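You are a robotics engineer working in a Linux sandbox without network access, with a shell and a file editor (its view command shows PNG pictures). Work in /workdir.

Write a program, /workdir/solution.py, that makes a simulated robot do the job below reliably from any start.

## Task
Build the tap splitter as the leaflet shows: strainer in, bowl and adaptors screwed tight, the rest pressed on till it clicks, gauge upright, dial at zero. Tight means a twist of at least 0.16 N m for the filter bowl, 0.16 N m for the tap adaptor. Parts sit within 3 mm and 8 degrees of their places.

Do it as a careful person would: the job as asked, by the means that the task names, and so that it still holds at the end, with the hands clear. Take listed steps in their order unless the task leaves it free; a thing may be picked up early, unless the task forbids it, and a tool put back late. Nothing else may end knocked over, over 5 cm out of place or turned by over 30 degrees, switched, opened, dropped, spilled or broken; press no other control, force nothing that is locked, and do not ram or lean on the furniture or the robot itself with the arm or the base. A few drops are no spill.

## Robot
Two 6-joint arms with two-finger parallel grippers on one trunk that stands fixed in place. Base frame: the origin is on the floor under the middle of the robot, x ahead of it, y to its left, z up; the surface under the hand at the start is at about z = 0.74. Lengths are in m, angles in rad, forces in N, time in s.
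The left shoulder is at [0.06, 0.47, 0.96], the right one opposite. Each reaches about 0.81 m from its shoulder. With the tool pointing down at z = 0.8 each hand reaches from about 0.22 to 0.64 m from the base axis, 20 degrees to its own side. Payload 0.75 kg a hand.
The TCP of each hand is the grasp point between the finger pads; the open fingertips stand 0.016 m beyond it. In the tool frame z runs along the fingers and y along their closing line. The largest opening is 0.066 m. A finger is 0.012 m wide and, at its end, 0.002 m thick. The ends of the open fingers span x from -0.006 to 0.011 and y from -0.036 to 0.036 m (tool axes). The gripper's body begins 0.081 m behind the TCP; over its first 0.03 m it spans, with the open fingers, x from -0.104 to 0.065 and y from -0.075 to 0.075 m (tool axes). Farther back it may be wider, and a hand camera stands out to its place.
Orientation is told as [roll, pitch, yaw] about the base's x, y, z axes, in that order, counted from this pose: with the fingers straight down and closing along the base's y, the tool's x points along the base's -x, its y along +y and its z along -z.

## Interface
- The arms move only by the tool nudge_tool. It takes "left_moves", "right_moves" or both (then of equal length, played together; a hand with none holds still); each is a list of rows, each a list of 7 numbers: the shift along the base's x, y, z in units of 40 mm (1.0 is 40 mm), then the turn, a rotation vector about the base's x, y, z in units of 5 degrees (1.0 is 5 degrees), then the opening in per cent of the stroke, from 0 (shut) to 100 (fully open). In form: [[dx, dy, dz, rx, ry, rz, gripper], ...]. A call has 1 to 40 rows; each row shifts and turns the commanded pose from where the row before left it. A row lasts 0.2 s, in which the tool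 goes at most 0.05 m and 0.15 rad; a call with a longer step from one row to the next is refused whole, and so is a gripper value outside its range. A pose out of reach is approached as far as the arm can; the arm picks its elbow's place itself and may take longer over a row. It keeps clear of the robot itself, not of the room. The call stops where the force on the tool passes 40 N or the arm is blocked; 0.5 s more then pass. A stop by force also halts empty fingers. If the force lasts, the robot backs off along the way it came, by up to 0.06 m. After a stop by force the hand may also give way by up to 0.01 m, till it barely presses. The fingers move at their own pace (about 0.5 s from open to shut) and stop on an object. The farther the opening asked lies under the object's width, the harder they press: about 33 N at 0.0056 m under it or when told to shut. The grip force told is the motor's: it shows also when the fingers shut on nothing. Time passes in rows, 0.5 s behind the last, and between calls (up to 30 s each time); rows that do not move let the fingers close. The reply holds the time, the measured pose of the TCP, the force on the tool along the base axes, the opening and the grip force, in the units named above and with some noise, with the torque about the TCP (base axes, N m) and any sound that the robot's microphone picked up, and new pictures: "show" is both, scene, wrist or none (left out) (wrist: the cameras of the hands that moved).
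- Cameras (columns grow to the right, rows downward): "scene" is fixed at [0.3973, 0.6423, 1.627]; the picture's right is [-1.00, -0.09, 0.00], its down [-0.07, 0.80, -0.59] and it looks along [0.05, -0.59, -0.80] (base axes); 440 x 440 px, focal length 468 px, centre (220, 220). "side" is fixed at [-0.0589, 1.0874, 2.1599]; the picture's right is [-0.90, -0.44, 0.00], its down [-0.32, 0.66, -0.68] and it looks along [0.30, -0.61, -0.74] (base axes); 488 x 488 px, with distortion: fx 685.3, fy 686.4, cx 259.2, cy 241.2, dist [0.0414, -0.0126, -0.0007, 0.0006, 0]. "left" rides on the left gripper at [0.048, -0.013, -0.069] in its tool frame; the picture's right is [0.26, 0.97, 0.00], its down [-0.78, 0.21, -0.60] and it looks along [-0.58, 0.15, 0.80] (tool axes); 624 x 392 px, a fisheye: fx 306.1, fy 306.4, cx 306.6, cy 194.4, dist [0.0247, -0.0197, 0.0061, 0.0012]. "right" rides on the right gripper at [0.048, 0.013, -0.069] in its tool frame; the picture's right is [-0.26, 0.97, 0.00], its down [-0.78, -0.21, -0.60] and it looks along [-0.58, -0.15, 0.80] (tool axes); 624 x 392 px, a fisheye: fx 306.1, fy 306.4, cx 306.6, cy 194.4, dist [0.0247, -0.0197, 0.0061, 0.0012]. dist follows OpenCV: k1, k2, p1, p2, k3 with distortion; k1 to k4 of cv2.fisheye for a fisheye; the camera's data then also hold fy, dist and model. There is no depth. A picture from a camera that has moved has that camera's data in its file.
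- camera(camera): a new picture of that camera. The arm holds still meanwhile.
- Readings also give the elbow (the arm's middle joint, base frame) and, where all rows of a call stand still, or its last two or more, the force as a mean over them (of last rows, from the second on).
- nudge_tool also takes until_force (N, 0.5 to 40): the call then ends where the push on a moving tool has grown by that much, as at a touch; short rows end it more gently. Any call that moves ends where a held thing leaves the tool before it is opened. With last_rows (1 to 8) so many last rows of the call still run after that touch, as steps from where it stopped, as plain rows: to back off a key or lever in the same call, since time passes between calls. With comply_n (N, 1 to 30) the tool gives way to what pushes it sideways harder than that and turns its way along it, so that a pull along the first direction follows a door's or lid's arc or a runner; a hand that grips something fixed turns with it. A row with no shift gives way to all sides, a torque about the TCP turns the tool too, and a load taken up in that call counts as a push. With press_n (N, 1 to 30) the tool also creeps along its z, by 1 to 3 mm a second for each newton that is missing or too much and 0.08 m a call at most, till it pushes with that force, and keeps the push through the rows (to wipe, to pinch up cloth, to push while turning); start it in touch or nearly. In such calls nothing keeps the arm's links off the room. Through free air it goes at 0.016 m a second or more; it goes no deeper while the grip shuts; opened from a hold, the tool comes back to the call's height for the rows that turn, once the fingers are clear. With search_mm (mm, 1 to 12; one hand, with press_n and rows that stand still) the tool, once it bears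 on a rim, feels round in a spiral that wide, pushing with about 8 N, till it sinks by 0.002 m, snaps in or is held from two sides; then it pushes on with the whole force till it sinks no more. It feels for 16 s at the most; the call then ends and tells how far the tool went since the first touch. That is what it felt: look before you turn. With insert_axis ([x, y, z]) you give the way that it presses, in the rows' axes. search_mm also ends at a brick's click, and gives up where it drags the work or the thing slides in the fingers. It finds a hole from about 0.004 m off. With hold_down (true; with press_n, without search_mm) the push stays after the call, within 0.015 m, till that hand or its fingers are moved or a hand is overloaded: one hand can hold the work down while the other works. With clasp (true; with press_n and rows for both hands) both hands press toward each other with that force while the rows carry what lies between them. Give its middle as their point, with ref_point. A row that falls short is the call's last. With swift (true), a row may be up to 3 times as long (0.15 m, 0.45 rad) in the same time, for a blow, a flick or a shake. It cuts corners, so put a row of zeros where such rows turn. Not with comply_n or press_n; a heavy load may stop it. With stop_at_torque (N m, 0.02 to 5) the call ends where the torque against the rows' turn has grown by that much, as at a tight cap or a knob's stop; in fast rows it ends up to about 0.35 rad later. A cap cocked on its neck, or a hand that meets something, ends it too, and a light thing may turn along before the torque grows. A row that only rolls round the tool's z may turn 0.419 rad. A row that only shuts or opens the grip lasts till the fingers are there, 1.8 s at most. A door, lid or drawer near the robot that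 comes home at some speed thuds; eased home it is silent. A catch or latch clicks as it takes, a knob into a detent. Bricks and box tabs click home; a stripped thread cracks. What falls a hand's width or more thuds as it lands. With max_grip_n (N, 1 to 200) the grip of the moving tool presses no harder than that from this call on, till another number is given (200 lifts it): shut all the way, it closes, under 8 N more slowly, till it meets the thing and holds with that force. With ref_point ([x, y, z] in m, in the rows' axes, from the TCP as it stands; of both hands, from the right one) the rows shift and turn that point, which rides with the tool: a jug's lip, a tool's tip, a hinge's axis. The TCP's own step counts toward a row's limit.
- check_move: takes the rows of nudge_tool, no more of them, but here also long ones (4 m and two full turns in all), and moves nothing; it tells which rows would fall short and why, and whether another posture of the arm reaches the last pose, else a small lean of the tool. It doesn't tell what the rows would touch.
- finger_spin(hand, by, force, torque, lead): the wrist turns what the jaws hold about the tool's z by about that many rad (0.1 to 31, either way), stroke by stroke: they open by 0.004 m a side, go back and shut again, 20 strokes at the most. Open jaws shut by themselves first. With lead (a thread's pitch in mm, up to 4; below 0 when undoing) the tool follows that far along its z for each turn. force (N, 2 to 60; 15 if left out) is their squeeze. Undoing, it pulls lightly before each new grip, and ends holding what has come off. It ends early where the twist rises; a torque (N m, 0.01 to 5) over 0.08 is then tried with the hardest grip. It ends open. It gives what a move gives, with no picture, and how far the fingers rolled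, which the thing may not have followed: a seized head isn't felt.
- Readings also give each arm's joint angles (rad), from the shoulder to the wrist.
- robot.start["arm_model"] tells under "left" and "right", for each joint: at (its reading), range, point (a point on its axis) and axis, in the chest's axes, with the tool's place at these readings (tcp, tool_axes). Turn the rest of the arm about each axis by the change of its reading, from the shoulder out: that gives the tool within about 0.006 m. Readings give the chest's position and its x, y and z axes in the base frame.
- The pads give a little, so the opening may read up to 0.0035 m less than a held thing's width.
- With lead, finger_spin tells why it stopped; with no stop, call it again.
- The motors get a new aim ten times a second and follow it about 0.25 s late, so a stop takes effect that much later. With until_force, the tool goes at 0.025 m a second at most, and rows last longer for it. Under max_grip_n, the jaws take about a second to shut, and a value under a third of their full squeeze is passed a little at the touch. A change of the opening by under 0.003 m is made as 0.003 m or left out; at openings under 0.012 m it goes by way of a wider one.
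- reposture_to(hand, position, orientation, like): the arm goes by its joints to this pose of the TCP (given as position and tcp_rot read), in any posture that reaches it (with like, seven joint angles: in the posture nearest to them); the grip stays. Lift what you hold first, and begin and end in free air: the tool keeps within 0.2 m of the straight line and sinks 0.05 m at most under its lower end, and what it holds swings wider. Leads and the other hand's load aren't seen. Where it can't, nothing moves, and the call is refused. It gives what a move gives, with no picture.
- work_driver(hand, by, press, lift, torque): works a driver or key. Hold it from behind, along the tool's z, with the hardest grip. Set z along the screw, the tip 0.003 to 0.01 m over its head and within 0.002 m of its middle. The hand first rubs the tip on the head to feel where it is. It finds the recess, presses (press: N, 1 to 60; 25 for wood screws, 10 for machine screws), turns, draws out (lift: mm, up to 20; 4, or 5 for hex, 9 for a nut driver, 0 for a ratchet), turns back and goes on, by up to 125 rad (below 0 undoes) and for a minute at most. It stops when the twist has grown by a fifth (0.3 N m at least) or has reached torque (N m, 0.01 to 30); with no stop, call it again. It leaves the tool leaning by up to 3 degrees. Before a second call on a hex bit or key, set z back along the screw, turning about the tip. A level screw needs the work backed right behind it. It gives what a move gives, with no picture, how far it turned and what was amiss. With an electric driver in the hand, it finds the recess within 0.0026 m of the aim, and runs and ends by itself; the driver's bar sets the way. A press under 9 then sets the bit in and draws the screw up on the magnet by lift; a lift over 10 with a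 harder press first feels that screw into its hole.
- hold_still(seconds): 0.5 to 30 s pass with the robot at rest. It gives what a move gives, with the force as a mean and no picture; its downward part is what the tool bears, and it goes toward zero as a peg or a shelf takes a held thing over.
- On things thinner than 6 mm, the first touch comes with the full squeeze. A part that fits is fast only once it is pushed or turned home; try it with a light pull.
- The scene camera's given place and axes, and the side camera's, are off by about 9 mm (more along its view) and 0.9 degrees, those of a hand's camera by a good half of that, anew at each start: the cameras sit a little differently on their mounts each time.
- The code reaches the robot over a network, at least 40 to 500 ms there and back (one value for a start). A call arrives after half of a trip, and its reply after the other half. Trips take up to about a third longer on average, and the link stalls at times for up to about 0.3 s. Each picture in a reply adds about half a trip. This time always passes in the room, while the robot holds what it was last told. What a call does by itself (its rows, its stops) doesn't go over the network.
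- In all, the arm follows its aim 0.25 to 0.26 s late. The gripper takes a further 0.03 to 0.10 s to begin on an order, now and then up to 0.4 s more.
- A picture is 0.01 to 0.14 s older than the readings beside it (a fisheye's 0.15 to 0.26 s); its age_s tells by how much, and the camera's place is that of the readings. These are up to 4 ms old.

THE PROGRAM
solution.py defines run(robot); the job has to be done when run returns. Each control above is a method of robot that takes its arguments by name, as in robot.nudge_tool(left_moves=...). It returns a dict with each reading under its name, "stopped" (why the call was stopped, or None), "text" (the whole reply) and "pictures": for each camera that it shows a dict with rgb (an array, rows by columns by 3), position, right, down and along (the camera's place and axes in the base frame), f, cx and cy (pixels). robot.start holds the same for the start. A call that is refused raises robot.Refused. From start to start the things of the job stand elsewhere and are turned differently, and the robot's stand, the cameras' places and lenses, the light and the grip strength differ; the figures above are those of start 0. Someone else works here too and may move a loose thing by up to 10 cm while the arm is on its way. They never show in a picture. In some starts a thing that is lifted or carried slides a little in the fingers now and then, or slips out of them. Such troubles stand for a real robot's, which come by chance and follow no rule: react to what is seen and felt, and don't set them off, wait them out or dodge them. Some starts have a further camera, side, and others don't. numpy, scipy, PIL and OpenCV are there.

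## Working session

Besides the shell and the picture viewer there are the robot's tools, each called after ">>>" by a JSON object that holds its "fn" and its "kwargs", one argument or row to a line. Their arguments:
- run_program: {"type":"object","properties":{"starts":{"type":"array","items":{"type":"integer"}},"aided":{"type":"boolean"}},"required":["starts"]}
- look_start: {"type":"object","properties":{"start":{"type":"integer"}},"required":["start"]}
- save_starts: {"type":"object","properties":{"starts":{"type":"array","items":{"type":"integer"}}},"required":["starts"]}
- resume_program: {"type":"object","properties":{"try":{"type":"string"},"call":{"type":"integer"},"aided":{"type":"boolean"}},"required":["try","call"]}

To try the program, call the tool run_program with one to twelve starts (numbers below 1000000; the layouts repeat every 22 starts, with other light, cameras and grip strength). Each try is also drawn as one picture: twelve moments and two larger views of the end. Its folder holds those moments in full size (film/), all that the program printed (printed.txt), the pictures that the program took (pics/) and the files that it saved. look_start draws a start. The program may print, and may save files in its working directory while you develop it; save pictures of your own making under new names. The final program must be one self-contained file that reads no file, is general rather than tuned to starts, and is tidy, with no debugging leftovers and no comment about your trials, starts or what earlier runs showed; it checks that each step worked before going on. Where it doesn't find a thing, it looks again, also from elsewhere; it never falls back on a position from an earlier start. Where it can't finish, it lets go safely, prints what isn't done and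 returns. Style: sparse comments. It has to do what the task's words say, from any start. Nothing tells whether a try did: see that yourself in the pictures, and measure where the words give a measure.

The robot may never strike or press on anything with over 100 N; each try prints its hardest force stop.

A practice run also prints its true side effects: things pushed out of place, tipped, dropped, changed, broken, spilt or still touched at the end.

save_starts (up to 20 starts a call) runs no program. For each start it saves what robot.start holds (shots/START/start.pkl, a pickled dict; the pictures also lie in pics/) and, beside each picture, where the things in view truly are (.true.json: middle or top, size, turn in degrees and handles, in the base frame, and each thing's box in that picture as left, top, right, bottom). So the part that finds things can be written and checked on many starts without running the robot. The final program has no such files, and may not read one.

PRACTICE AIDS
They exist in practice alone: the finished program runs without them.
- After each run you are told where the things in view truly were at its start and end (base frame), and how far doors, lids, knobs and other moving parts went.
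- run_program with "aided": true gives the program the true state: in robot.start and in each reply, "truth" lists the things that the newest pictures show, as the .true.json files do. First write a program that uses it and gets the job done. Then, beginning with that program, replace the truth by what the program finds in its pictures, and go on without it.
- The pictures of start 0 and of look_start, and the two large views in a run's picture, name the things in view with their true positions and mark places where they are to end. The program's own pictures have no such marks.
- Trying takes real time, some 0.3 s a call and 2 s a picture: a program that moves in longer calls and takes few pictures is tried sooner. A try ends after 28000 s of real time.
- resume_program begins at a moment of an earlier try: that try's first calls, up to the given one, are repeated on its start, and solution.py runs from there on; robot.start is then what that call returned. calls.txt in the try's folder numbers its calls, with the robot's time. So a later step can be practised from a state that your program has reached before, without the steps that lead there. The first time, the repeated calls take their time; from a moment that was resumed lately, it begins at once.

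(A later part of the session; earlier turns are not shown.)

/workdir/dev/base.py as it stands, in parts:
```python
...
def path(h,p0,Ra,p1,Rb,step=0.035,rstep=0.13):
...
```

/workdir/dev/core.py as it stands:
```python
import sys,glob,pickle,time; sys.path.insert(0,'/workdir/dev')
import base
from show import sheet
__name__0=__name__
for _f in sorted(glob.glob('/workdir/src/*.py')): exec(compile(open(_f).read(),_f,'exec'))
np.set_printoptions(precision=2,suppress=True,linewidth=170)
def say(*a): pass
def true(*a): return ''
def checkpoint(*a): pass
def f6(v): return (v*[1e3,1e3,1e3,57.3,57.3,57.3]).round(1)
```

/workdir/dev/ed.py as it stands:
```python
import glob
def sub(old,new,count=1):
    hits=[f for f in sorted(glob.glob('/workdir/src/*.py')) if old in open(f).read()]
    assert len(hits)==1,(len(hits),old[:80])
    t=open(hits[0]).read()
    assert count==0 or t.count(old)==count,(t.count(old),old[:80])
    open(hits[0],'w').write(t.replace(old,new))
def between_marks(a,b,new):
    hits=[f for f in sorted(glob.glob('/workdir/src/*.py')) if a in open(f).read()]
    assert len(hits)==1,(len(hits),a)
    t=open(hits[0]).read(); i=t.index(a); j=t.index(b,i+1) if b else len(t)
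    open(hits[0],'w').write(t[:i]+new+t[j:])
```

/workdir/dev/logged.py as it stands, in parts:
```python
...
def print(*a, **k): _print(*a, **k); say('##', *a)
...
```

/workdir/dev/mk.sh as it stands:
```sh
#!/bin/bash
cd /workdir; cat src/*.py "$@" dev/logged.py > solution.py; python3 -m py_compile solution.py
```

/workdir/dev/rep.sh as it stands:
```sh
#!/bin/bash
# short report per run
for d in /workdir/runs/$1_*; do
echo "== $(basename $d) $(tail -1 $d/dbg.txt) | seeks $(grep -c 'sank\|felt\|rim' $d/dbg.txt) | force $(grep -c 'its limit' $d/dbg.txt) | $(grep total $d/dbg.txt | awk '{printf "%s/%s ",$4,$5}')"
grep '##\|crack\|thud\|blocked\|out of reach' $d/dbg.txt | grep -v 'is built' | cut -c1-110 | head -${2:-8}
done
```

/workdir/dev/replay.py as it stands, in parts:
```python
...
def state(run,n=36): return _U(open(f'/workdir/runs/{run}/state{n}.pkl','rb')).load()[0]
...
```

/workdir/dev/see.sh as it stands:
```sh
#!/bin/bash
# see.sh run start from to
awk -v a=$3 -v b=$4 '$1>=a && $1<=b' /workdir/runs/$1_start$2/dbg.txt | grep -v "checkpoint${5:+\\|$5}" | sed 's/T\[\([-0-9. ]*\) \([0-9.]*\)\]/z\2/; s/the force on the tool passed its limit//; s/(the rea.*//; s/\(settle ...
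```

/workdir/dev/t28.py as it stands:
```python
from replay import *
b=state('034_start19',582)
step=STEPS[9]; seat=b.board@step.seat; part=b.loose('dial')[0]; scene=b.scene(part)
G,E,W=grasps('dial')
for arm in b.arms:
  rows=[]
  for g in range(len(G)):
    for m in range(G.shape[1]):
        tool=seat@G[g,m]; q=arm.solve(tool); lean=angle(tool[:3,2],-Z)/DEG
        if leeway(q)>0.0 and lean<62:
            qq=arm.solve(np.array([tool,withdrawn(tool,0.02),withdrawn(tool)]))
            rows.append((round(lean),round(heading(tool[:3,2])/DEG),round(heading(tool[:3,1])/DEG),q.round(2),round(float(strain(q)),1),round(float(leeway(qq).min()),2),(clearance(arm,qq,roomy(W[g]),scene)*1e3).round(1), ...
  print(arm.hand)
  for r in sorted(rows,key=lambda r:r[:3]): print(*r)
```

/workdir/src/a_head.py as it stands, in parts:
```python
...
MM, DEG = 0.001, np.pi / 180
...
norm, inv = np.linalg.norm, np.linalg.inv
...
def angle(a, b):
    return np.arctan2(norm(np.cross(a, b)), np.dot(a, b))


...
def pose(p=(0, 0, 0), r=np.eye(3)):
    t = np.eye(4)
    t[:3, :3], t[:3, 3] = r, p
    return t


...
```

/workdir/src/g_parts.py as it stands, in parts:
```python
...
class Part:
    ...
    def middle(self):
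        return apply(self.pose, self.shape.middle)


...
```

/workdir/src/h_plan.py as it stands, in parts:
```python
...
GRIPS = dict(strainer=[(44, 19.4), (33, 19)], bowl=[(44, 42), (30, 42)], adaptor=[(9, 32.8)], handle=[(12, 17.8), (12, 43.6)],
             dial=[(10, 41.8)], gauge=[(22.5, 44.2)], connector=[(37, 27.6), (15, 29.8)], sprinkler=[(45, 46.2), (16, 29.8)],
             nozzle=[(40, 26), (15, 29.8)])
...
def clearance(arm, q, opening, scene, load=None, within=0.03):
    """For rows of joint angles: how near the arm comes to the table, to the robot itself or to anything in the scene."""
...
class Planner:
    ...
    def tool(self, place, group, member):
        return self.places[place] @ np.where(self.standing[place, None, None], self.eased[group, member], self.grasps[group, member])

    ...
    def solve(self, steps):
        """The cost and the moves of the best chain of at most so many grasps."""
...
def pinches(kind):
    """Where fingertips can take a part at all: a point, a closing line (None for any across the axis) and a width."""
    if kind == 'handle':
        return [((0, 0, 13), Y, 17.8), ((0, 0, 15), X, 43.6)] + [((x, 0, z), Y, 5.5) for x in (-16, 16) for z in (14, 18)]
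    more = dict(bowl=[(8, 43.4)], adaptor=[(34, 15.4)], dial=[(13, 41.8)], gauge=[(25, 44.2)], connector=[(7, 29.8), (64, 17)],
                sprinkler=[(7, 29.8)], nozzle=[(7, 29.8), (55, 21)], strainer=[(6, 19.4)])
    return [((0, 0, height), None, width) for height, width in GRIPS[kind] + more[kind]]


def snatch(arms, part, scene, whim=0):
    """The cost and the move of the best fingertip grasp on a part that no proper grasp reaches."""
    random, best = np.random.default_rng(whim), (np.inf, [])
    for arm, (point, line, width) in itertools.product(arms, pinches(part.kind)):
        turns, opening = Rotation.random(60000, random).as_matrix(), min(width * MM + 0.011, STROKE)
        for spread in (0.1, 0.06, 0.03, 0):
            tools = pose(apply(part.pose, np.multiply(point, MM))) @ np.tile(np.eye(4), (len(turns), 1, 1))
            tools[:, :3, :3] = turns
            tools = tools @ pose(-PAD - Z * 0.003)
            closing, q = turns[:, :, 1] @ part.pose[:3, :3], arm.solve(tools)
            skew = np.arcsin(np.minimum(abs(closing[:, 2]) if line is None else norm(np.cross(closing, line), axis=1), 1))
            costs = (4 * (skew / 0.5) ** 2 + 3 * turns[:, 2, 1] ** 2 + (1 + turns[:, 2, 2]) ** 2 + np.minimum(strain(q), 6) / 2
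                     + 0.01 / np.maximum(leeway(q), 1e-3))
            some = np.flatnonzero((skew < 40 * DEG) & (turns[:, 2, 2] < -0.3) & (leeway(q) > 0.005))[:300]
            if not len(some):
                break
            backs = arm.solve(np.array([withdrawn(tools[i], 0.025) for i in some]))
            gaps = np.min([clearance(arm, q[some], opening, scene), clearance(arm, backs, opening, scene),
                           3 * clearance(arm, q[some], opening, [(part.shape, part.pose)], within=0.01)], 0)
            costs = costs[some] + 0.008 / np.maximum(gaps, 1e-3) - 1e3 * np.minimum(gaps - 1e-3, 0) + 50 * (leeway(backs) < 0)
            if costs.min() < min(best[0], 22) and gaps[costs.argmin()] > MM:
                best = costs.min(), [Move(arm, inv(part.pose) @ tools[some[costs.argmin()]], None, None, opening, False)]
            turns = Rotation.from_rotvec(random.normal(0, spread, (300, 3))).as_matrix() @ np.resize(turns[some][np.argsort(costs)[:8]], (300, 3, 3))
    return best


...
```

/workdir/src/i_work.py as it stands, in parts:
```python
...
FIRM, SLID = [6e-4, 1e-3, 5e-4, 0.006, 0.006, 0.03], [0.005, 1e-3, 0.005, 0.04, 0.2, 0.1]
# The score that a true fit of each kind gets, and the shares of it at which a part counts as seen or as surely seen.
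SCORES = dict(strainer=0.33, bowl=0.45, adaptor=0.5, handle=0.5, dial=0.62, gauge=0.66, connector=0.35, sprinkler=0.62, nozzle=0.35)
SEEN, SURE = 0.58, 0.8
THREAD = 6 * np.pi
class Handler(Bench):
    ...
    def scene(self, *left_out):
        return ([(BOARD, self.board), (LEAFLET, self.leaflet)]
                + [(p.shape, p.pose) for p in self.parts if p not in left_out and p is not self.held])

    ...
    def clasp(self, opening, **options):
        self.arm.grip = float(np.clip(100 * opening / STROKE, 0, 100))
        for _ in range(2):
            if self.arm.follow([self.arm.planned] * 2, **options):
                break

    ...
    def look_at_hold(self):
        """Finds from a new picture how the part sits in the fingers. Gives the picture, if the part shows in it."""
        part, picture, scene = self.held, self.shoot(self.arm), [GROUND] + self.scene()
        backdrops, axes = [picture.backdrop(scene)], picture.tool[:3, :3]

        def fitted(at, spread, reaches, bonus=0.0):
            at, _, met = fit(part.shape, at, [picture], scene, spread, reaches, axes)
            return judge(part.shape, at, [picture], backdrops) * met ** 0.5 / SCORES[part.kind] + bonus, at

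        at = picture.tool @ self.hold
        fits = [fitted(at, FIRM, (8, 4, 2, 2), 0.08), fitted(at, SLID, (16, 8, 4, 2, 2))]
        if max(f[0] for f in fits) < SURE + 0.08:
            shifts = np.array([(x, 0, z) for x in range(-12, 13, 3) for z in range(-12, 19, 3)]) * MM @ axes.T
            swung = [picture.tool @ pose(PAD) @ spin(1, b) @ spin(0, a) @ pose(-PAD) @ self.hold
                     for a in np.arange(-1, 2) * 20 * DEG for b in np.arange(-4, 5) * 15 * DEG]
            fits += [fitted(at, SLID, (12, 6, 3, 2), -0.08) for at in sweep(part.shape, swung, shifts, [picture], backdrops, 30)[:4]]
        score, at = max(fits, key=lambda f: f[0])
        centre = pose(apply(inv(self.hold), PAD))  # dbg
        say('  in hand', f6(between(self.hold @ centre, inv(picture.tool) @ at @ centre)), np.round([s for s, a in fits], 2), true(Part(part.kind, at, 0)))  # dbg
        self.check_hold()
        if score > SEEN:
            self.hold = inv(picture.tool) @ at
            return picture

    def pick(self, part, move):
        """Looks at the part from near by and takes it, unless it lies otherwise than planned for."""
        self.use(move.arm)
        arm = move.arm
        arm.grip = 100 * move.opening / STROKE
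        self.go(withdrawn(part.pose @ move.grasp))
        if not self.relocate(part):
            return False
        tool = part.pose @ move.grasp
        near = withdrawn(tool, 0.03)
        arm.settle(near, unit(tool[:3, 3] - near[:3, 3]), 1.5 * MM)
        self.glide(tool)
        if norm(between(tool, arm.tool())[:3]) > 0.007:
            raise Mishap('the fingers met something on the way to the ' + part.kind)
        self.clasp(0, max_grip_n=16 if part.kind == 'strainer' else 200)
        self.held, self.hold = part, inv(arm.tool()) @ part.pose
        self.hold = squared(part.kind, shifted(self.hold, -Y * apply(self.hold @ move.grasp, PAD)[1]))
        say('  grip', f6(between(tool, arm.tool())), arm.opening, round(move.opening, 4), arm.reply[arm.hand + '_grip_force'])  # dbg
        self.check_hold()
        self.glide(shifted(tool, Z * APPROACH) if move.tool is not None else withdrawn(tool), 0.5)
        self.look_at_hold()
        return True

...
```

```bash
cd /workdir/dev; cat > t29.py <<'E'
from replay import *
import core
run=sys.argv[1]; xy=np.array(eval(sys.argv[2]))
b=state(run,36)
part=min(b.parts,key=lambda p:norm(p.middle[:2]-xy)); scene=b.scene(part)
full=core.pinches(part.kind)
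for p in full:
    core.pinches=lambda k:[p]
    c,m=core.snatch(b.arms,part,scene)
    if m:
        m=m[0]; tool=part.pose@m.grasp; q=m.arm.solve(tool)
        print(p,'%.1f'%c,m.arm.hand,'gap %.1f'%(clearance(m.arm,q,m.opening,scene)[0]*1e3),'lean',round(angle(tool[:3,2],-Z)/DEG),'y',m.grasp[:3,1],q)
    else: print(p,'none')
E
python3 t29.py 034_start13 0.62,-0.07 & python3 t29.py 034_start11 0.61,-0.11 > /tmp/o11; wait; cat /tmp/o11; cd ..; dev/see.sh 034 11 36 60 settle;  dev/see.sh 034 2 36 70 settle
```

```text
((0, 0, 13), array([0., 1., 0.]), 17.8) none
((0, 0, 15), array([1., 0., 0.]), 43.6) 6.5 right gap 3.5 lean 31 y [ 0.9  -0.27  0.33] [0.58 1.16 0.69 0.18 0.76 0.4 ]
((-16, 0, 14), array([0., 1., 0.]), 5.5) 12.0 right gap 1.3 lean 34 y [ 0.27  0.9  -0.35] [ 0.49  1.2   0.64  0.46  0.86 -1.54]
((-16, 0, 18), array([0., 1., 0.]), 5.5) 8.7 right gap 4.3 lean 46 y [ 0.55  0.82 -0.14] [ 0.42  1.19  0.75  0.87  0.81 -1.55]
((16, 0, 14), array([0., 1., 0.]), 5.5) none
((16, 0, 18), array([0., 1., 0.]), 5.5) none
((0, 0, 13), array([0., 1., 0.]), 17.8) none
((0, 0, 15), array([1., 0., 0.]), 43.6) 2.6 right gap 4.1 lean 30 y [0.99 0.14 0.03] [ 0.66  1.09  0.84 -0.42  0.84  0.94]
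((-16, 0, 14), array([0., 1., 0.]), 5.5) none
((-16, 0, 18), array([0., 1., 0.]), 5.5) 8.5 right gap 1.1 lean 23 y [ 0.16  0.99 -0.02] [ 0.47  1.15  0.68  0.3   1.06 -0.88]
((16, 0, 14), array([0., 1., 0.]), 5.5) 5.9 right gap 1.9 lean 34 y [-0.14  0.97 -0.18] [ 0.47  1.17  0.7   0.52  0.94 -1.36]
((16, 0, 18), array([0., 1., 0.]), 5.5) 3.3 right gap 3.4 lean 30 y [ 0.13  0.99 -0.09] [ 0.5   1.14  0.74  0.38  0.89 -0.97]
36 90 stock [('adaptor' [0.342 -0.189 0.756] 0.71) ('sprinkler' [0.584 -0.456 0.764] 0.69) ('adaptor' [0.514 -0.426 0.755] 0.68) ('adaptor' 
36 90 fetch handle [0.61 -0.11 0.75] True
39 126   relocate handle [-0.2 0.4 -0.5 0. 0. -0.2] 0.55 z0.75 d[-0.9 9.7 1.1] tilt 0/0 yaw 82/-99
42 132   grip [-0.5 0.1 -0. -0. -0. 0.] 0.043 0.0546 32.9
44 134   in hand [-1.1 -0.3 -0.1 0.2 0. 4.9] [1.03 1.01] z0.799 d[-0.5 9.1 1.4] tilt 2/0 yaw 86/-99
46 142   in hand [0.1 0. -0.1 0.2 0.2 0.4] [1.21 1.19] z0.797 d[-0.1 6.1 1.9] tilt 0/2 yaw -159/15
48 147   set down [1.4 2.4 2.6 0.5 -0.2 -0.1] 0.5
51 151   relocate handle [-1.4 0.3 1.2 -0. -0. -3.] 0.61 z0.75 d[-0.8 5.8 1.6] tilt 0/0 yaw -163/16
51 151 fetch nozzle [0.78 -0.4 0.75] True
53 164   relocate nozzle [-0.9 -0.1 -0.1 -0.1 0. -0.1] 0.5 z0.753 d[2.7 12.3 0.4] tilt 95/95 yaw 164/7
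56 170   grip [-2.2 -0.7 -1.2 -0.2 0.2 -0.] 0.0281 0.0408 33.0
58 172   in hand [2.9 -0.3 1.8 -0.1 -1.9 1.7] [0.75 1.27] z0.805 d[2.9 11.4 -0.5] tilt 90/90 yaw 152/-29
60 182   in hand [-0. -0. 0. -0. 0. 0.] [1.28 1.21] z0.801 d[4.8 9.2 0.7] tilt 95/95 yaw 17/-155
36 86 stock [('handle' [0.657 0.265 0.752] 0.7) ('bowl' [0.538 0.448 0.761] 0.69) ('sprinkler' [0.546 -0.23 0.763] 0.69) ('adaptor' [0.669 -
36 86 fetch handle [0.63 0.03 0.75] True
39 122   relocate handle [-0.4 -1.1 -0.4 0. 0.1 -0.] 0.52 z0.75 d[1.4 4.4 0.7] tilt 0/0 yaw 75/75
42 128   grip [1. 1.9 -0. 0.1 0.1 0.5] 0.005 0.0165 30.7
44 130   in hand [2.2 1.5 0.2 0.2 -0.2 1.5] [0.99 0.96] z0.807 d[1.9 4.3 0.2] tilt 31/34 yaw 87/85
46 134   in hand [0. -0. -0.1 -0.1 -0. -0.] [0.98 0.94] z0.8 d[1.8 3.4 0.4] tilt 0/7 yaw 59/61
48 139   set down [0.9 0.1 3.4 -0.4 -0.2 0.1] 0.3
51 142   relocate handle [0.7 -2. 0.5 -0. -0. 1.9] 0.49 z0.75 d[1.6 3.0 0.9] tilt 0/0 yaw 61/62
51 142 fetch handle [0.78 0.49 0.75] True
53 152   relocate handle [0.8 -2.5 0.3 0. -0. -0.2] 0.48 z0.75 d[-0.6 3.6 -0.6] tilt 0/0 yaw 156/-23
57 160   grip [-0.8 0.1 -0.7 0. -0.1 -0.2] 0.005 0.0165 31.0
59 162   in hand [-0.3 -0.3 -0.1 -0.1 0.1 -0.2] [0.78 0.73 0.65 0.53 0.65 0.54] z0.802 d[-0.5 4.1 -1.1] tilt 1/1 yaw 159/-21
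62 174   in hand [-0. -0.1 0. -0.3 0.1 -0.1] [0.75 0.71 0.64 0.6 0.63 0.46] z0.801 d[1.5 1.6 0.2] tilt 1/0 yaw -99/80
64 178   set down [1.8 -0.6 0.5 -0.5 -0.1 0.2] 0.6
67 182   relocate handle [-0.2 0.6 -0. 0. 0. -0.5] 0.48 z0.75 d[1.6 1.8 0.4] tilt 0/0 yaw -100/80
67 182 strainer 0.7 [('left' 0 44)]
69 188   relocate strainer [0.9 -0.4 -0.9 0.1 -0.1 -0.] 0.36 z0.765 d[0.1 3.0 -0.5] tilt 0/0 yaw 0/138
```

```bash
cd /workdir/dev; cat > /tmp/e.py <<'E'
import sys; sys.path.insert(0,'/workdir/dev')
from ed import *
sub("dial=[(10, 41.8)], gauge","dial=[(12, 41.8)], gauge")
sub("dial=[(13, 41.8)]","dial=[(14, 41.8)]")
sub("""            skew = np.arcsin(np.minimum(abs(closing[:, 2]) if line is None else norm(np.cross(closing, line), axis=1), 1))
""","""            skew = np.arcsin(np.minimum(abs(closing[:, 2]) if line is None else norm(np.cross(closing, line), axis=1), 1))
            skew *= 4 if line is X else 1
""")
sub("SEEN, SURE = 0.58, 0.8","HELD, SEEN, SURE = 0.45, 0.58, 0.8")
sub("counts as seen or as surely seen","counts as held, seen or surely seen")
sub("""        if score > SEEN:
            self.hold""","""        if score > HELD:
            self.hold""")
sub("""        self.clasp(0, max_grip_n=16 if part.kind == 'strainer' else 200)
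""","""        if move.tool is None:
            self.clasp(0, max_grip_n=6)
        self.clasp(0, max_grip_n=16 if part.kind == 'strainer' else 200)
""")
E
python3 /tmp/e.py; python3 t28.py | awk '$1<40' | sed -n 1,60p | cut -c1-120 | grep -A12 right | head -14;  python3 t28.py | sed -n '/right/,$p' | head -12; cd ..; dev/mk.sh
```

```text
right
22 15 -75 [ 0.79  1.15  0.53 -0.17  1.14 -2.49] 10.0 0.01 [ 4.  21.1 30. ] [4.]
22 30 120 [ 0.76  1.12  0.56 -0.05  1.08  0.32] 4.7 0.04 [ 4.  17.7 30. ] [4.]
22 45 135 [ 0.72  1.11  0.6   0.08  1.04 -0.01] 2.7 0.08 [ 4.  17.4 30. ] [4.]
23 30 -60 [ 0.76  1.08  0.67 -0.06  1.02 -2.81] 1.3 0.09 [ 4.  17.7 30. ] [4.]
23 60 -30 [0.69 1.09 0.64 0.21 1.04 2.79] 1.7 0.11 [ 4.  18.7 30. ] [4.]
23 60 150 [ 0.69  1.14  0.53  0.2   1.1  -0.34] 8.8 0.01 [ 4. 19. 30.] [4.]
30 0 -90 [ 0.85  1.14  0.58 -0.39  1.11 -2.1 ] 3.8 0.06 [ 3.8 19.2 29.9] [3.8]
30 15 -75 [ 0.82  1.02  0.82 -0.3   0.88 -2.36] 0.4 0.19 [ 3.8 20.8 30. ] [3.8]
30 15 105 [ 0.81  1.04  0.76 -0.29  0.91  0.76] 0.6 0.17 [ 3.8 21.2 30. ] [3.8]
30 30 -60 [ 0.77  0.96  0.94 -0.14  0.75 -2.73] 0.3 0.17 [ 3.8 17.6 30. ] [3.8]
30 30 120 [ 0.77  0.99  0.88 -0.13  0.78  0.4 ] 0.3 0.22 [ 3.8 17.6 30. ] [3.8]
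```

```bash
cd /workdir; grep -n "HELD\|skew \*=\|max_grip_n=6\|dial=\[" src/*.py | cut -c1-150; dev/mk.sh; grep -c "skew \*= 4" solution.py; ls runs | tail -3
```

```text
src/g_parts.py:6:             dial=[(ORANGE, 14)], gauge=[(WHITE, 30), (BRASS, 22)], connector=[(LIME, 16)], sprinkler=[(BLUE, 30)],
src/h_plan.py:7:             dial=[(12, 41.8)], gauge=[(22.5, 44.2)], connector=[(37, 27.6), (15, 29.8)], sprinkler=[(45, 46.2), (16, 29.8)],
src/h_plan.py:210:    more = dict(bowl=[(8, 43.4)], adaptor=[(34, 15.4)], dial=[(14, 41.8)], gauge=[(25, 44.2)], connector=[(7, 29.8), (64, 17)],
src/h_plan.py:226:            skew *= 4 if line is X else 1
src/i_work.py:14:HELD, SEEN, SURE = 0.45, 0.58, 0.8
src/i_work.py:159:        if score > HELD:
src/i_work.py:178:            self.clasp(0, max_grip_n=6)
1
034_start19
034_start2
034_start9
```

>>> {"fn": "run_program", "kwargs": {
  "starts": [13,9,19,1,6,8,12,14],
  "aided": true
}}

```text
start 13: the program ran to its end; ended at 1652 s after 806 calls; force stops 0; side effects: none; picture: runs/035_start13/film.png
truly, at the start (base frame, m): mesh strainer middle [0.329, 0.107, 0.765], turned 165.0 degrees; filter bowl middle [0.411, 0.237, 0.762], turned 128.0 degrees; tap adaptor middle [0.529, -0.399, 0.754], turned 152.0 degrees; tap adaptor middle [0.498, -0.504, 0.754], turned -9.0 degrees; tap adaptor middle [0.477, -0.376, 0.754], turned 4.0 degrees; valve handle middle [0.661, 0.355, 0.75], turned -137.0 degrees; valve handle middle [0.622, -0.07, 0.75], turned -65.0 degrees; valve handle middle [0.65, 0.27, 0.75], turned -164.0 degrees; timer dial middle [0.484, 0.138, 0.749], turned -81.0 degrees; pressure gauge middle [0.556, 0.32, 0.755], turned 51.0 degrees; hose connector middle [0.333, -0.321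, 0.754], turned 96.0 degrees; sprinkler head middle [0.318, -0.216, 0.764], turned 173.0 degrees; spray nozzle middle [0.544, -0.585, 0.753], turned -2.0 degrees
truly, at the end (base frame, m): mesh strainer middle [0.555, 0.018, 0.815], turned 102.0 degrees; filter bowl middle [0.555, 0.018, 0.82], turned 164.0 degrees; tap adaptor middle [0.45, -0.21, 0.81], turned 63.0 degrees; tap adaptor middle [0.45, -0.14, 0.81], turned 137.0 degrees; tap adaptor middle [0.45, -0.28, 0.81], turned -79.0 degrees; valve handle middle [0.505, -0.21, 0.799], turned -90.0 degrees; valve handle middle [0.505, -0.14, 0.799], turned -90.0 degrees; valve handle middle [0.505, -0.28, 0.799], turned -90.0 degrees; timer dial middle [0.55, -0.062, 0.804], turned -90.0 degrees; pressure gauge middle [0.559, -0.245, 0.811], turned -90.0 degrees; hose connector middle [0.45, -0.14, 0.844], turned 135.0 degrees; sprinkler head middle [0.45, -0.21, 0.833], turned 68.0 degrees; spray nozzle middle [0.45, -0.28, 0.845], turned 118.0 degrees; spare tape roll middle [0.515, 0.695, 0.764], turned -90.0 degrees
The tap splitter is built.

start 9: the program ran to its end; ended at 1788 s after 793 calls; force stops 1, the hardest at 40 N; side effects: none; picture: runs/035_start9/film.png
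truly, at the start (base frame, m): mesh strainer middle [0.512, 0.257, 0.765], turned 77.0 degrees; filter bowl middle [0.423, 0.407, 0.762], turned 137.0 degrees; tap adaptor middle [0.427, -0.282, 0.754], turned -8.0 degrees; tap adaptor middle [0.511, -0.326, 0.754], turned -107.0 degrees; tap adaptor middle [0.766, -0.344, 0.754], turned 118.0 degrees; valve handle middle [0.626, 0.234, 0.75], turned 88.0 degrees; valve handle middle [0.672, 0.359, 0.75], turned -136.0 degrees; valve handle middle [0.422, 0.192, 0.75], turned 86.0 degrees; timer dial middle [0.499, 0.197, 0.749], turned -95.0 degrees; pressure gauge middle [0.543, 0.333, 0.755], turned -13.0 degrees; hose connector middle [0.539, -0.456, 0.754], turned -176.0 degrees; sprinkler head middle [0.397, -0.368, 0.764], turned 27.0 degrees; spray nozzle middle [0.623, -0.288, 0.754], turned -163.0 degrees
truly, at the end (base frame, m): mesh strainer middle [0.555, 0.118, 0.815], turned 72.0 degrees; filter bowl middle [0.555, 0.118, 0.82], turned -45.0 degrees; tap adaptor middle [0.45, -0.11, 0.81], turned -98.0 degrees; tap adaptor middle [0.45, -0.18, 0.81], turned -95.0 degrees; tap adaptor middle [0.45, -0.04, 0.81], turned -65.0 degrees; valve handle middle [0.505, -0.11, 0.799], turned -90.0 degrees; valve handle middle [0.505, -0.18, 0.799], turned 90.0 degrees; valve handle middle [0.505, -0.04, 0.799], turned 90.0 degrees; timer dial middle [0.55, 0.038, 0.804], turned -90.0 degrees; pressure gauge middle [0.559, -0.145, 0.811], turned -90.0 degrees; hose connector middle [0.449, -0.04, 0.844], turned 119.0 degrees; sprinkler head middle [0.45, -0.11, 0.833], turned -169.0 degrees; spray nozzle middle [0.449, -0.18, 0.846], turned -73.0 degrees; spare tape roll middle [0.515, 0.795, 0.764],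 turned -90.0 degrees
The tap splitter is built.

start 19: the program ran to its end; ended at 1891 s after 815 calls; force stops 0; side effects: none; picture: runs/035_start19/film.png
truly, at the start (base frame, m): mesh strainer middle [0.48, 0.174, 0.765], turned -84.0 degrees; filter bowl middle [0.355, 0.171, 0.762], turned 10.0 degrees; tap adaptor middle [0.416, -0.364, 0.754], turned 33.0 degrees; tap adaptor middle [0.545, -0.408, 0.754], turned -127.0 degrees; tap adaptor middle [0.386, -0.465, 0.754], turned -43.0 degrees; valve handle middle [0.736, 0.468, 0.75], turned 61.0 degrees; valve handle middle [0.689, 0.333, 0.75], turned -177.0 degrees; valve handle middle [0.647, 0.114, 0.75], turned -74.0 degrees; timer dial middle [0.61, 0.184, 0.749], turned -17.0 degrees; pressure gauge middle [0.518, 0.276, 0.755], turned -171.0 degrees; hose connector middle [0.76, -0.438, 0.754], turned 27.0 degrees; sprinkler head middle [0.62, -0.503, 0.764], turned -96.0 degrees; spray nozzle middle [0.616, -0.298, 0.754], turned 68.0 degrees
truly, at the end (base frame, m): mesh strainer middle [0.555, 0.068, 0.815], turned -144.0 degrees; filter bowl middle [0.555, 0.068, 0.82], turned -180.0 degrees; tap adaptor middle [0.45, -0.23, 0.81], turned -106.0 degrees; tap adaptor middle [0.45, -0.09, 0.81], turned 118.0 degrees; tap adaptor middle [0.45, -0.16, 0.81], turned -100.0 degrees; valve handle middle [0.505, -0.23, 0.799], turned -90.0 degrees; valve handle middle [0.505, -0.16, 0.799], turned 90.0 degrees; valve handle middle [0.505, -0.09, 0.799], turned -90.0 degrees; timer dial middle [0.55, -0.012, 0.804], turned -90.0 degrees; pressure gauge middle [0.559, -0.195, 0.811], turned -90.0 degrees; hose connector middle [0.45, -0.09, 0.844], turned 112.0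 degrees; sprinkler head middle [0.45, -0.16, 0.833], turned -36.0 degrees; spray nozzle middle [0.45, -0.23, 0.845], turned 51.0 degrees; spare tape roll middle [0.515, 0.745, 0.764], turned -90.0 degrees
The tap splitter is built.

start 1: the program ran to its end; ended at 1887 s after 846 calls; force stops 1, the hardest at 40 N; side effects: none; picture: runs/035_start1/film.png
truly, at the start (base frame, m): mesh strainer middle [0.402, 0.2, 0.765], turned -178.0 degrees; filter bowl middle [0.389, 0.275, 0.762], turned -129.0 degrees; tap adaptor middle [0.492, -0.202, 0.754], turned 35.0 degrees; tap adaptor middle [0.56, -0.201, 0.754], turned 42.0 degrees; tap adaptor middle [0.445, -0.355, 0.754], turned -45.0 degrees; valve handle middle [0.582, 0.402, 0.75], turned 179.0 degrees; valve handle middle [0.715, 0.409, 0.75], turned 137.0 degrees; valve handle middle [0.667, 0.334, 0.75], turned -154.0 degrees; timer dial middle [0.578, 0.292, 0.749], turned -157.0 degrees; pressure gauge middle [0.503, 0.467, 0.755], turned 51.0 degrees; hose connector middle [0.599, -0.394, 0.754], turned 87.0 degrees; sprinkler head middle [0.316, -0.17, 0.764], turned 163.0 degrees; spray nozzle middle [0.69, -0.377, 0.754], turned 95.0 degrees
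truly, at the end (base frame, m): mesh strainer middle [0.555, 0.168, 0.815], turned -59.0 degrees; filter bowl middle [0.555, 0.168, 0.82], turned -124.0 degrees; tap adaptor middle [0.45, -0.06, 0.81], turned 160.0 degrees; tap adaptor middle [0.45, -0.13, 0.81], turned -23.0 degrees; tap adaptor middle [0.45, 0.01, 0.81], turned -30.0 degrees; valve handle middle [0.505, 0.01, 0.799], turned -90.0 degrees; valve handle middle [0.505, -0.13, 0.799], turned 90.0 degrees; valve handle middle [0.505, -0.06, 0.799], turned 89.0 degrees; timer dial middle [0.55, 0.088, 0.804], turned -90.0 degrees; pressure gauge middle [0.559, -0.095, 0.811], turned -90.0 degrees; hose connector middle [0.449, 0.01, 0.844], turned 119.0 degrees; sprinkler head middle [0.45, -0.06, 0.833], turned -3.0 degrees; spray nozzle middle [0.45, -0.13, 0.845], turned 42.0 degrees
Trouble: the adaptor slid in the fingers
Trouble: the handle slid in the fingers
Trouble: no connector is in sight and in reach
The tap splitter is built.

start 6: the program ran to its end; ended at 1624 s after 766 calls; force stops 0; side effects: none; picture: runs/035_start6/film.png
truly, at the start (base frame, m): mesh strainer middle [0.461, 0.255, 0.765], turned -93.0 degrees; filter bowl middle [0.362, 0.347, 0.762], turned 69.0 degrees; tap adaptor middle [0.259, -0.104, 0.754], turned -147.0 degrees; tap adaptor middle [0.273, -0.303, 0.754], turned 129.0 degrees; tap adaptor middle [0.515, -0.361, 0.754], turned 146.0 degrees; valve handle middle [0.406, 0.269, 0.75], turned -120.0 degrees; valve handle middle [0.586, 0.463, 0.75], turned -127.0 degrees; valve handle middle [0.528, 0.342, 0.75], turned 96.0 degrees; timer dial middle [0.59, 0.282, 0.749], turned -146.0 degrees; pressure gauge middle [0.682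, 0.407, 0.755], turned -95.0 degrees; hose connector middle [0.522, -0.202, 0.754], turned 3.0 degrees; sprinkler head middle [0.646, -0.332, 0.764], turned 150.0 degrees; spray nozzle middle [0.676, -0.4, 0.754], turned 171.0 degrees
truly, at the end (base frame, m): mesh strainer middle [0.555, 0.168, 0.815], turned 176.0 degrees; filter bowl middle [0.555, 0.168, 0.82], turned 9.0 degrees; tap adaptor middle [0.45, -0.13, 0.81], turned -85.0 degrees; tap adaptor middle [0.45, -0.06, 0.81], turned 37.0 degrees; tap adaptor middle [0.45, 0.01, 0.81], turned -80.0 degrees; valve handle middle [0.505, -0.06, 0.799], turned 90.0 degrees; valve handle middle [0.505, -0.13, 0.799], turned 90.0 degrees; valve handle middle [0.505, 0.01, 0.799], turned -90.0 degrees; timer dial middle [0.55, 0.088, 0.804], turned -90.0 degrees; pressure gauge middle [0.559, -0.095, 0.811], turned -90.0 degrees; hose connector middle [0.449, 0.011, 0.845], turned -86.0 degrees; sprinkler head middle [0.45, -0.06, 0.833], turned -180.0 degrees; spray nozzle middle [0.45, -0.131, 0.846], turned 165.0 degrees
The tap splitter is built.

start 8: the program ran to its end; ended at 1557 s after 716 calls; force stops 0; side effects: none; picture: runs/035_start8/film.png
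truly, at the start (base frame, m): mesh strainer middle [0.46, 0.332, 0.765], turned -76.0 degrees; filter bowl middle [0.452, 0.514, 0.762], turned 22.0 degrees; tap adaptor middle [0.381, -0.068, 0.754], turned -80.0 degrees; tap adaptor middle [0.538, -0.378, 0.754], turned 98.0 degrees; tap adaptor middle [0.414, -0.364, 0.754], turned -153.0 degrees; valve handle middle [0.642, 0.431, 0.75], turned -138.0 degrees; valve handle middle [0.719, 0.397, 0.75], turned -138.0 degrees; valve handle middle [0.521, 0.363, 0.75], turned 129.0 degrees; timer dial middle [0.601, 0.346, 0.749], turned -22.0 degrees; pressure gauge middle [0.577, 0.47, 0.755], turned 76.0 degrees; hose connector middle [0.694, -0.281, 0.754], turned 154.0 degrees; sprinkler head middle [0.6, -0.251, 0.764], turned -125.0 degrees; spray nozzle middle [0.379, -0.274, 0.753], turned -63.0 degrees
truly, at the end (base frame, m): mesh strainer middle [0.555, 0.218, 0.815], turned 120.0 degrees; filter bowl middle [0.555, 0.218, 0.82], turned 120.0 degrees; tap adaptor middle [0.45, -0.08, 0.81], turned -14.0 degrees; tap adaptor middle [0.45, -0.01, 0.81], turned -101.0 degrees; tap adaptor middle [0.45, 0.06, 0.81], turned -179.0 degrees; valve handle middle [0.505, -0.01, 0.799], turned 91.0 degrees; valve handle middle [0.505, -0.08, 0.799], turned 90.0 degrees; valve handle middle [0.505, 0.06, 0.799], turned 90.0 degrees; timer dial middle [0.55, 0.138, 0.804], turned -90.0 degrees; pressure gauge middle [0.559, -0.045, 0.811], turned -90.0 degrees; hose connector middle [0.45, 0.061, 0.845], turned -120.0 degrees; sprinkler head middle [0.45, -0.01, 0.833], turned -109.0 degrees; spray nozzle middle [0.45, -0.081, 0.845], turned -79.0 degrees
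The tap splitter is built.

start 12: the program ran to its end; ended at 1699 s after 775 calls; force stops 0; side effects: none; picture: runs/035_start12/film.png
truly, at the start (base frame, m): mesh strainer middle [0.448, 0.365, 0.765], turned 66.0 degrees; filter bowl middle [0.511, 0.369, 0.762], turned 156.0 degrees; tap adaptor middle [0.479, -0.232, 0.76], turned -103.0 degrees; tap adaptor middle [0.584, -0.236, 0.754], turned 112.0 degrees; tap adaptor middle [0.477, -0.463, 0.754], turned 121.0 degrees; valve handle middle [0.675, 0.257, 0.75], turned -112.0 degrees; valve handle middle [0.706, 0.479, 0.75], turned -22.0 degrees; valve handle middle [0.687, 0.394, 0.75], turned 112.0 degrees; timer dial middle [0.5, 0.255, 0.749], turned 37.0 degrees; pressure gauge middle [0.605, 0.455, 0.755], turned 124.0 degrees; hose connector middle [0.394, -0.178, 0.754], turned -107.0 degrees; sprinkler head middle [0.686, -0.381, 0.764], turned 45.0 degrees; spray nozzle middle [0.422, -0.285, 0.754], turned -99.0 degrees
truly, at the end (base frame, m): mesh strainer middle [0.555, 0.168, 0.815], turned 173.0 degrees; filter bowl middle [0.555, 0.168, 0.82], turned -1.0 degrees; tap adaptor middle [0.45, 0.01, 0.81], turned 3.0 degrees; tap adaptor middle [0.45, -0.13, 0.81], turned -6.0 degrees; tap adaptor middle [0.45, -0.06, 0.81], turned -42.0 degrees; valve handle middle [0.505, -0.06, 0.799], turned 90.0 degrees; valve handle middle [0.505, -0.13, 0.799], turned -90.0 degrees; valve handle middle [0.505, 0.01, 0.799], turned 90.0 degrees; timer dial middle [0.55, 0.088, 0.804], turned -89.0 degrees; pressure gauge middle [0.559, -0.095, 0.811], turned -90.0 degrees; hose connector middle [0.45, 0.01, 0.844], turned -97.0 degrees; sprinkler head middle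 [0.45, -0.06, 0.833], turned 75.0 degrees; spray nozzle middle [0.449, -0.13, 0.845], turned 86.0 degrees
Trouble: the sprinkler left the fingers
The tap splitter is built.

start 14: the program ran to its end; ended at 1614 s after 750 calls; force stops 0; side effects: none; picture: runs/035_start14/film.png
truly, at the start (base frame, m): mesh strainer middle [0.322, 0.341, 0.765], turned 119.0 degrees; filter bowl middle [0.403, 0.45, 0.762], turned 3.0 degrees; tap adaptor middle [0.467, -0.268, 0.754], turned -158.0 degrees; tap adaptor middle [0.577, -0.248, 0.754], turned 67.0 degrees; tap adaptor middle [0.756, -0.289, 0.754], turned -37.0 degrees; valve handle middle [0.734, 0.542, 0.75], turned -100.0 degrees; valve handle middle [0.588, 0.429, 0.75], turned -133.0 degrees; valve handle middle [0.69, 0.483, 0.75], turned -91.0 degrees; timer dial middle [0.542, 0.328, 0.749], turned -39.0 degrees; pressure gauge middle [0.716, 0.344, 0.755], turned -104.0 degrees; hose connector middle [0.309, -0.288, 0.754], turned 124.0 degrees; sprinkler head middle [0.522, -0.149, 0.764], turned 47.0 degrees; spray nozzle middle [0.535, -0.43, 0.754], turned 108.0 degrees
truly, at the end (base frame, m): mesh strainer middle [0.555, 0.218, 0.815], turned -62.0 degrees; filter bowl middle [0.555, 0.218, 0.82], turned 138.0 degrees; tap adaptor middle [0.45, -0.01, 0.81], turned 143.0 degrees; tap adaptor middle [0.45, -0.08, 0.81], turned 131.0 degrees; tap adaptor middle [0.45, 0.06, 0.81], turned 131.0 degrees; valve handle middle [0.505, -0.01, 0.799], turned -91.0 degrees; valve handle middle [0.505, 0.06, 0.799], turned -90.0 degrees; valve handle middle [0.505, -0.08, 0.799], turned 90.0 degrees; timer dial middle [0.55, 0.138, 0.804], turned -90.0 degrees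; pressure gauge middle [0.559, -0.045, 0.811], turned -90.0 degrees; hose connector middle [0.449, 0.06, 0.845], turned -61.0 degrees; sprinkler head middle [0.45, -0.01, 0.833], turned 16.0 degrees; spray nozzle middle [0.45, -0.081, 0.845], turned 176.0 degrees
The tap splitter is built.
```

```bash
cd /workdir; dev/rep.sh 035 12
```

```text
== 035_start1 846 1887 cpu 201 | seeks 2 | force 1 | 1155/1 1155/0 1088/1 1087/1 
104 206     ! None left hand out of reach approached as far as the arm can: row 3 (row 3: joint 2 at its end (
175 445 ## Trouble: the adaptor slid in the fingers
479 1268 ## Trouble: the handle slid in the fingers
673 1571 ## Trouble: no connector is in sight and in reach
== 035_start12 775 1699 cpu 139 | seeks 1 | force 0 | 1080/0 1155/0 1088/1 1080/1 
657 1489 ## Trouble: the sprinkler left the fingers
== 035_start13 806 1652 cpu 134 | seeks 1 | force 0 | 1073/1 1102/1 1087/1 1095/1 
== 035_start14 750 1614 cpu 139 | seeks 1 | force 0 | 1282/1 1087/1 1095/0 1087/1 
== 035_start19 815 1890 cpu 170 | seeks 0 | force 0 | 1103/0 1102/1 1095/1 1095/1 
== 035_start6 766 1624 cpu 144 | seeks 0 | force 0 | 1080/1 1095/1 1088/1 1095/1 
== 035_start8 716 1557 cpu 114 | seeks 1 | force 0 | 1080/1 1102/1 1095/0 1088/1 
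== 035_start9 793 1788 cpu 126 | seeks 1 | force 1 | 1080/1 1102/1 1080/1 1095/1 
```

```bash
cd /workdir; dev/see.sh 035 1 90 120 'settle' | head -30; echo ...; dev/see.sh 035 1 165 200 'settle' | head -30; echo ...; dev/see.sh 035 1 468 500 'settle' | head -20; echo ...; dev/see.sh 035 1 660 720 'settle' | head -20; echo; dev/see.sh 035 12 645 720 settle | head -30
```

```text
94 189   in hand [-0.1 0.1 0.1 -0.1 -0.1 -0.3] [1.19 1.11] z0.838 d[2.7 -7.9 3.0] tilt 0/1 yaw -149/-47
94 189   board [0.5 -0.8 0.3 0.1 -0.2 -0.] 0.75
96 191    at [1.1 -0.3 12. -0.2 -0.1 -0.3] F[-1 0 11] Tz-0.05 o40.9 z0.83 d[3.0 -7.3 2.4] tilt 0/1 yaw -149/-47
97 197     ! row 2 (left hand): it sank and bears again or is held from two sides
98 197    at [0.5 -1. 10. -0.1 0. -0.7] F[-17 9 -5] Tz0.06 o40.9 z0.829 d[3.4 -8.1 1.4] tilt 0/0 yaw -150/-47
100 198    at [0.2 -0.7 10. -0.1 0.2 -0.4] F[8 -4 14] Tz-0.04 o40.9 z0.828 d[3.1 -7.8 2.4] tilt 0/0 yaw -149/-47
102 203    twist 75 [0.8 -1.2 0.9 -0.8 1.6 -0.5] F[2 -2 -1] Tz-0.17 o41.8 z0.828 d[2.9 -7.0 2.4] tilt 0/0 yaw -149/-121
104 206     ! None left hand out of reach approached as far as the arm can: row 3 (row 3: joint 2 at its end (1 is at the shoulder); short b
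105 207   strokes 10 135
111 225    twist 135 [-0. 0.2 -2.7 -0. 0.1 0.5] F[-16 8 0] Tz0.07 o40.9 z0.827 d[2.9 -7.0 2.8] tilt 0/0 yaw -149/102
117 249    twist 135 [0. -0.6 -1. 0.1 0.2 0.2] F[-17 8 2] Tz0.07 o41.8 z0.826 d[2.9 -7.0 2.8] tilt 0/0 yaw -149/-32
...
168 431   relocate adaptor [0.9 0.4 -1.1 0.1 0.1 -0.5] 0.59 z0.754 d[-1.4 -4.5 0.7] tilt 111/112 yaw 44/-45
171 435   grip [-1.9 0.4 -0.8 0.2 0.2 -0.] 0.0319 0.0488 32.4
173 437   in hand [0.2 0.1 -0.5 -0. -0.5 -0.7] [0.94 0.87] z0.8 d[-1.3 -4.7 0.8] tilt 112/112 yaw 44/-42
175 445   in hand [2.9 -0. 2.4 0.2 -13.2 0.5] [0.49 0.55 1.07 1.11 0.65 1.12] z0.813 d[0.9 -5.1 1.8] tilt 31/31 yaw -165/-70
175 445 ## Trouble: the adaptor slid in the fingers
178 453   in hand [-0. 0. 0. -0. -0. -0.] [1.18 1.1] z0.802 d[0.9 -4.8 1.6] tilt 111/111 yaw 20/-81
180 457   set down [-0.9 2. 1.8 0.2 -0.1 0.2] 0.3
183 461   relocate adaptor [-5.9 -3.4 1.4 0.1 0. 8.6] 0.61 z0.754 d[0.7 -4.2 1.2] tilt 111/112 yaw 28/-110
183 461 adaptor 15.8 [('right' 40 9) ('left' 15 9)]
185 469   relocate adaptor [-0.2 -0.3 0.3 0.1 0.1 0.4] 0.57 z0.754 d[0.6 -4.4 1.4] tilt 111/112 yaw 28/-110
188 473   grip [-0.4 0.9 0.5 -0.2 -0.3 -0.1] 0.0316 0.0488 32.8
190 475   in hand [-0.2 0. -0.2 0. -0.4 0.2] [0.84 0.77 0.68 0.41 0.4 0.4] z0.803 d[1.2 -5.0 1.0] tilt 112/112 yaw 29/-110
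192 483   in hand [-0.4 0. -0.4 0. -0.1 0.2] [1.08 1.] z0.811 d[1.0 -4.6 1.6] tilt 13/13 yaw -165/-53
194 487   set down [-0.2 1.3 1.6 0.4 -0.2 0.3] 12.2
197 491   relocate adaptor [0.9 1.4 1. -0. 0.1 0.] 0.53 z0.76 d[1.4 -4.7 1.0] tilt 0/0 yaw -164/-45
197 491 adaptor 5.9 [('left' 15 9)]
...
470 1250   inspect handle [0.2 0.1 0.7 -1.3 0. -0.6] 0.47 z0.799 d[1.0 -6.8 1.3] tilt 1/0 yaw 88/-90
470 1250 handle 9.0 [('left' 15 12) ('right' 15 12)]
472 1256   relocate handle [1.3 -0.7 -0.6 -0. 0. -1.2] 0.48 z0.75 d[4.1 -8.3 0.9] tilt 0/0 yaw 24/-154
475 1260   grip [0.5 0.4 -0.4 0.1 0.1 0.1] 0.0165 0.0338 32.8
477 1262   in hand [0.9 -0.1 0.1 0.5 -0.1 -0.3] [0.95 0.88] z0.802 d[4.5 -8.3 0.3] tilt 0/0 yaw 24/-155
479 1268   in hand [0.1 0.2 -0.1 0.3 0.1 -9.3] [0.79 0.77 0.4 0.69 0.47 0.41] z0.796 d[1.0 -4.7 1.8] tilt 2/1 yaw 9/-170
479 1268 ## Trouble: the handle slid in the fingers
482 1278   in hand [0. 0. -0. 0.1 0.2 -0.4] [0.93 0.85] z0.8 d[0.7 -5.4 1.1] tilt 0/1 yaw -79/101
484 1282   set down [-0.5 1. 2.2 0.2 0.3 0.3] 0.3
487 1285   relocate handle [0.2 0.9 0.6 0. 0.1 0.1] 0.49 z0.75 d[0.6 -4.1 1.0] tilt 0/0 yaw -79/101
487 1285 handle 3.4 [('right' 15 12)]
491 1296   relocate handle [0.8 0.3 0.5 0. 0. -0.1] 0.58 z0.75 d[1.4 -3.9 1.5] tilt 0/0 yaw -79/101
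494 1301   grip [1.1 1.2 1. 0.3 -0.2 -0.1] 0.0429 0.0596 32.7
496 1302   in hand [-0.9 0.1 -0.9 -0.1 0.3 -0.2] [1.17 1.08] z0.799 d[1.4 -4.6 1.2] tilt 1/0 yaw -79/101
498 1306   in hand [0.2 -0. -0.3 -0. 0.1 -0.2] [1.04 0.97] z0.84 d[0.7 -5.1 1.5] tilt 1/1 yaw -90/90
498 1306   board [0.2 0.6 0.1 0.3 0.2 0.1] 0.59
...
660 1561     ! row 2 (left hand): it sank and bears again or is held from two sides
661 1561    at [0.2 -0.6 2. -0.5 -1.3 0.5] F[-6 4 3] Tz-0.08 o40.3 z0.805 d[2.5 -7.6 -0.1] tilt 1/2 yaw -90/-89
663 1562    at [0.1 -0.1 2.8 -0.4 -0.6 0.2] F[-9 10 3] Tz-0.11 o40.3 z0.806 d[2.2 -7.1 -0.3] tilt 1/3 yaw -90/-90
665 1564    at [0.1 0.1 2. -0.2 -0.4 -0.1] F[-1 2 15] Tz-0.05 o40.3 z0.805 d[2.1 -6.9 -0.2] tilt 0/3 yaw -90/-90
667 1565    at [0.2 0. 2.1 -0. -0.2 -0.] F[-2 2 16] Tz-0.12 o40.3 z0.805 d[2.2 -6.9 -0.1] tilt 0/3 yaw -90/-90
668 1567     ! None heard: snap
669 1567    at [-0.1 0.1 1.2 0.1 0.2 0.1] F[14 -11 22] Tz0.02 o40.3 z0.804 d[1.8 -6.9 -0.0] tilt 0/0 yaw -90/-90
673 1571   inspect dial [0.9 -1.7 1.6 -5. -2.6 0.1] 0.65 z0.804 d[1.6 -8.0 3.4] tilt 5/0 yaw -90/-90
673 1571 connector 0 []
673 1571 ## Trouble: no connector is in sight and in reach
715 1669 stock [('sprinkler' [0.316 -0.175 0.765] 0.62) ('nozzle' [0.687 -0.384 0.754] 0.52) ('connector' [0.596 -0.406 0.756] 0.28)]
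715 1669 connector 11.4 [('right' 46 15) ('right' 15 37)]
717 1680   relocate connector [1.3 4.7 -1.2 -0. 0. -0.1] 0.33 z0.754 d[-1.6 -7.4 0.4] tilt 93/93 yaw 176/87
720 1685   grip [0.8 -0.5 0.4 0.3 -0.1 0.2] 0.029 0.0458 32.9

648 1472   inspect connector [-0.5 0.1 1.9 1.8 0.2 -0.] 0.36 z0.844 d[-2.1 -1.5 2.3] tilt 2/1 yaw 165/-97
648 1472 sprinkler 2.0 [('right' 15 45)]
652 1481   relocate sprinkler [3.4 1.2 -2.3 0. 0. -0.] 0.62 z0.764 d[-0.8 -0.6 -1.4] tilt 0/0 yaw 0/45
657 1489   grip [1.5 1. -0.1 -0.2 -0.3 0.] 0.0 0.0622 25.9
657 1489 ## Trouble: the sprinkler left the fingers
697 1581 stock [('sprinkler' [0.724 -0.421 0.763] 0.64) ('nozzle' [0.417 -0.286 0.756] 0.57)]
697 1581 sprinkler 4.4 [('right' 23 45)]
701 1595   relocate sprinkler [2.5 0.6 -0.4 -0. 0. 0.] 0.7 z0.764 d[-1.4 -0.4 -1.5] tilt 0/0 yaw 0/45
704 1600   grip [1. -0.2 0.1 0.3 -0.2 -0.2] 0.044 0.0622 33.5
706 1602   in hand [1.5 0.1 0. 0. -0.3 0.4] [1.18 1.09] z0.818 d[-1.1 -0.4 -2.0] tilt 1/0 yaw 0/46
708 1607   in hand [0.1 0. -0.1 0. 0. 0.2] [1.19 1.1] z0.879 d[-2.0 -2.1 -1.0] tilt 1/1 yaw 29/75
708 1607   board [0.2 -0.5 -1. -0. 0. -0.1] 0.71
710 1609   in hand [-0. 0. -0. -0. 0. 0.] [1.19 1.11] z0.863 d[-1.4 -2.0 -0.7] tilt 0/1 yaw 29/75
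710 1609   board [-0. -0.2 -0.6 0.1 0.1 0.] 0.72
712 1611    at [-0.4 -0.1 14.5 0.2 -0.2 0.1] F[-3 -5 3] Tz0.06 o44.0 z0.848 d[-1.8 -2.0 -0.9] tilt 0/1 yaw 29/75
714 1613    at [-1.8 -0. 9.4 -0.3 0.2 0.2] F[-4 -4 7] Tz0.05 o44.0 z0.843 d[-2.4 -2.2 -1.0] tilt 0/3 yaw 29/75
716 1614    at [-1.7 -0.3 8.5 -0.4 0.3 0.2] F[2 2 16] Tz-0.06 o44.0 z0.842 d[-2.3 -2.5 -0.9] tilt 0/4 yaw 29/75
718 1616    at [-1.5 -0.1 6.8 -0.3 0.2 0.1] F[1 4 18] Tz-0.06 o44.0 z0.84 d[-2.1 -2.3 -0.6] tilt 0/3 yaw 29/75
720 1617    at [-0.9 0.1 5.4 -0.2 0.1 -0.3] F[-2 -1 18] Tz-0.02 o44.0 z0.839 d[-1.5 -2.1 -1.1] tilt 0/2 yaw 29/75
```

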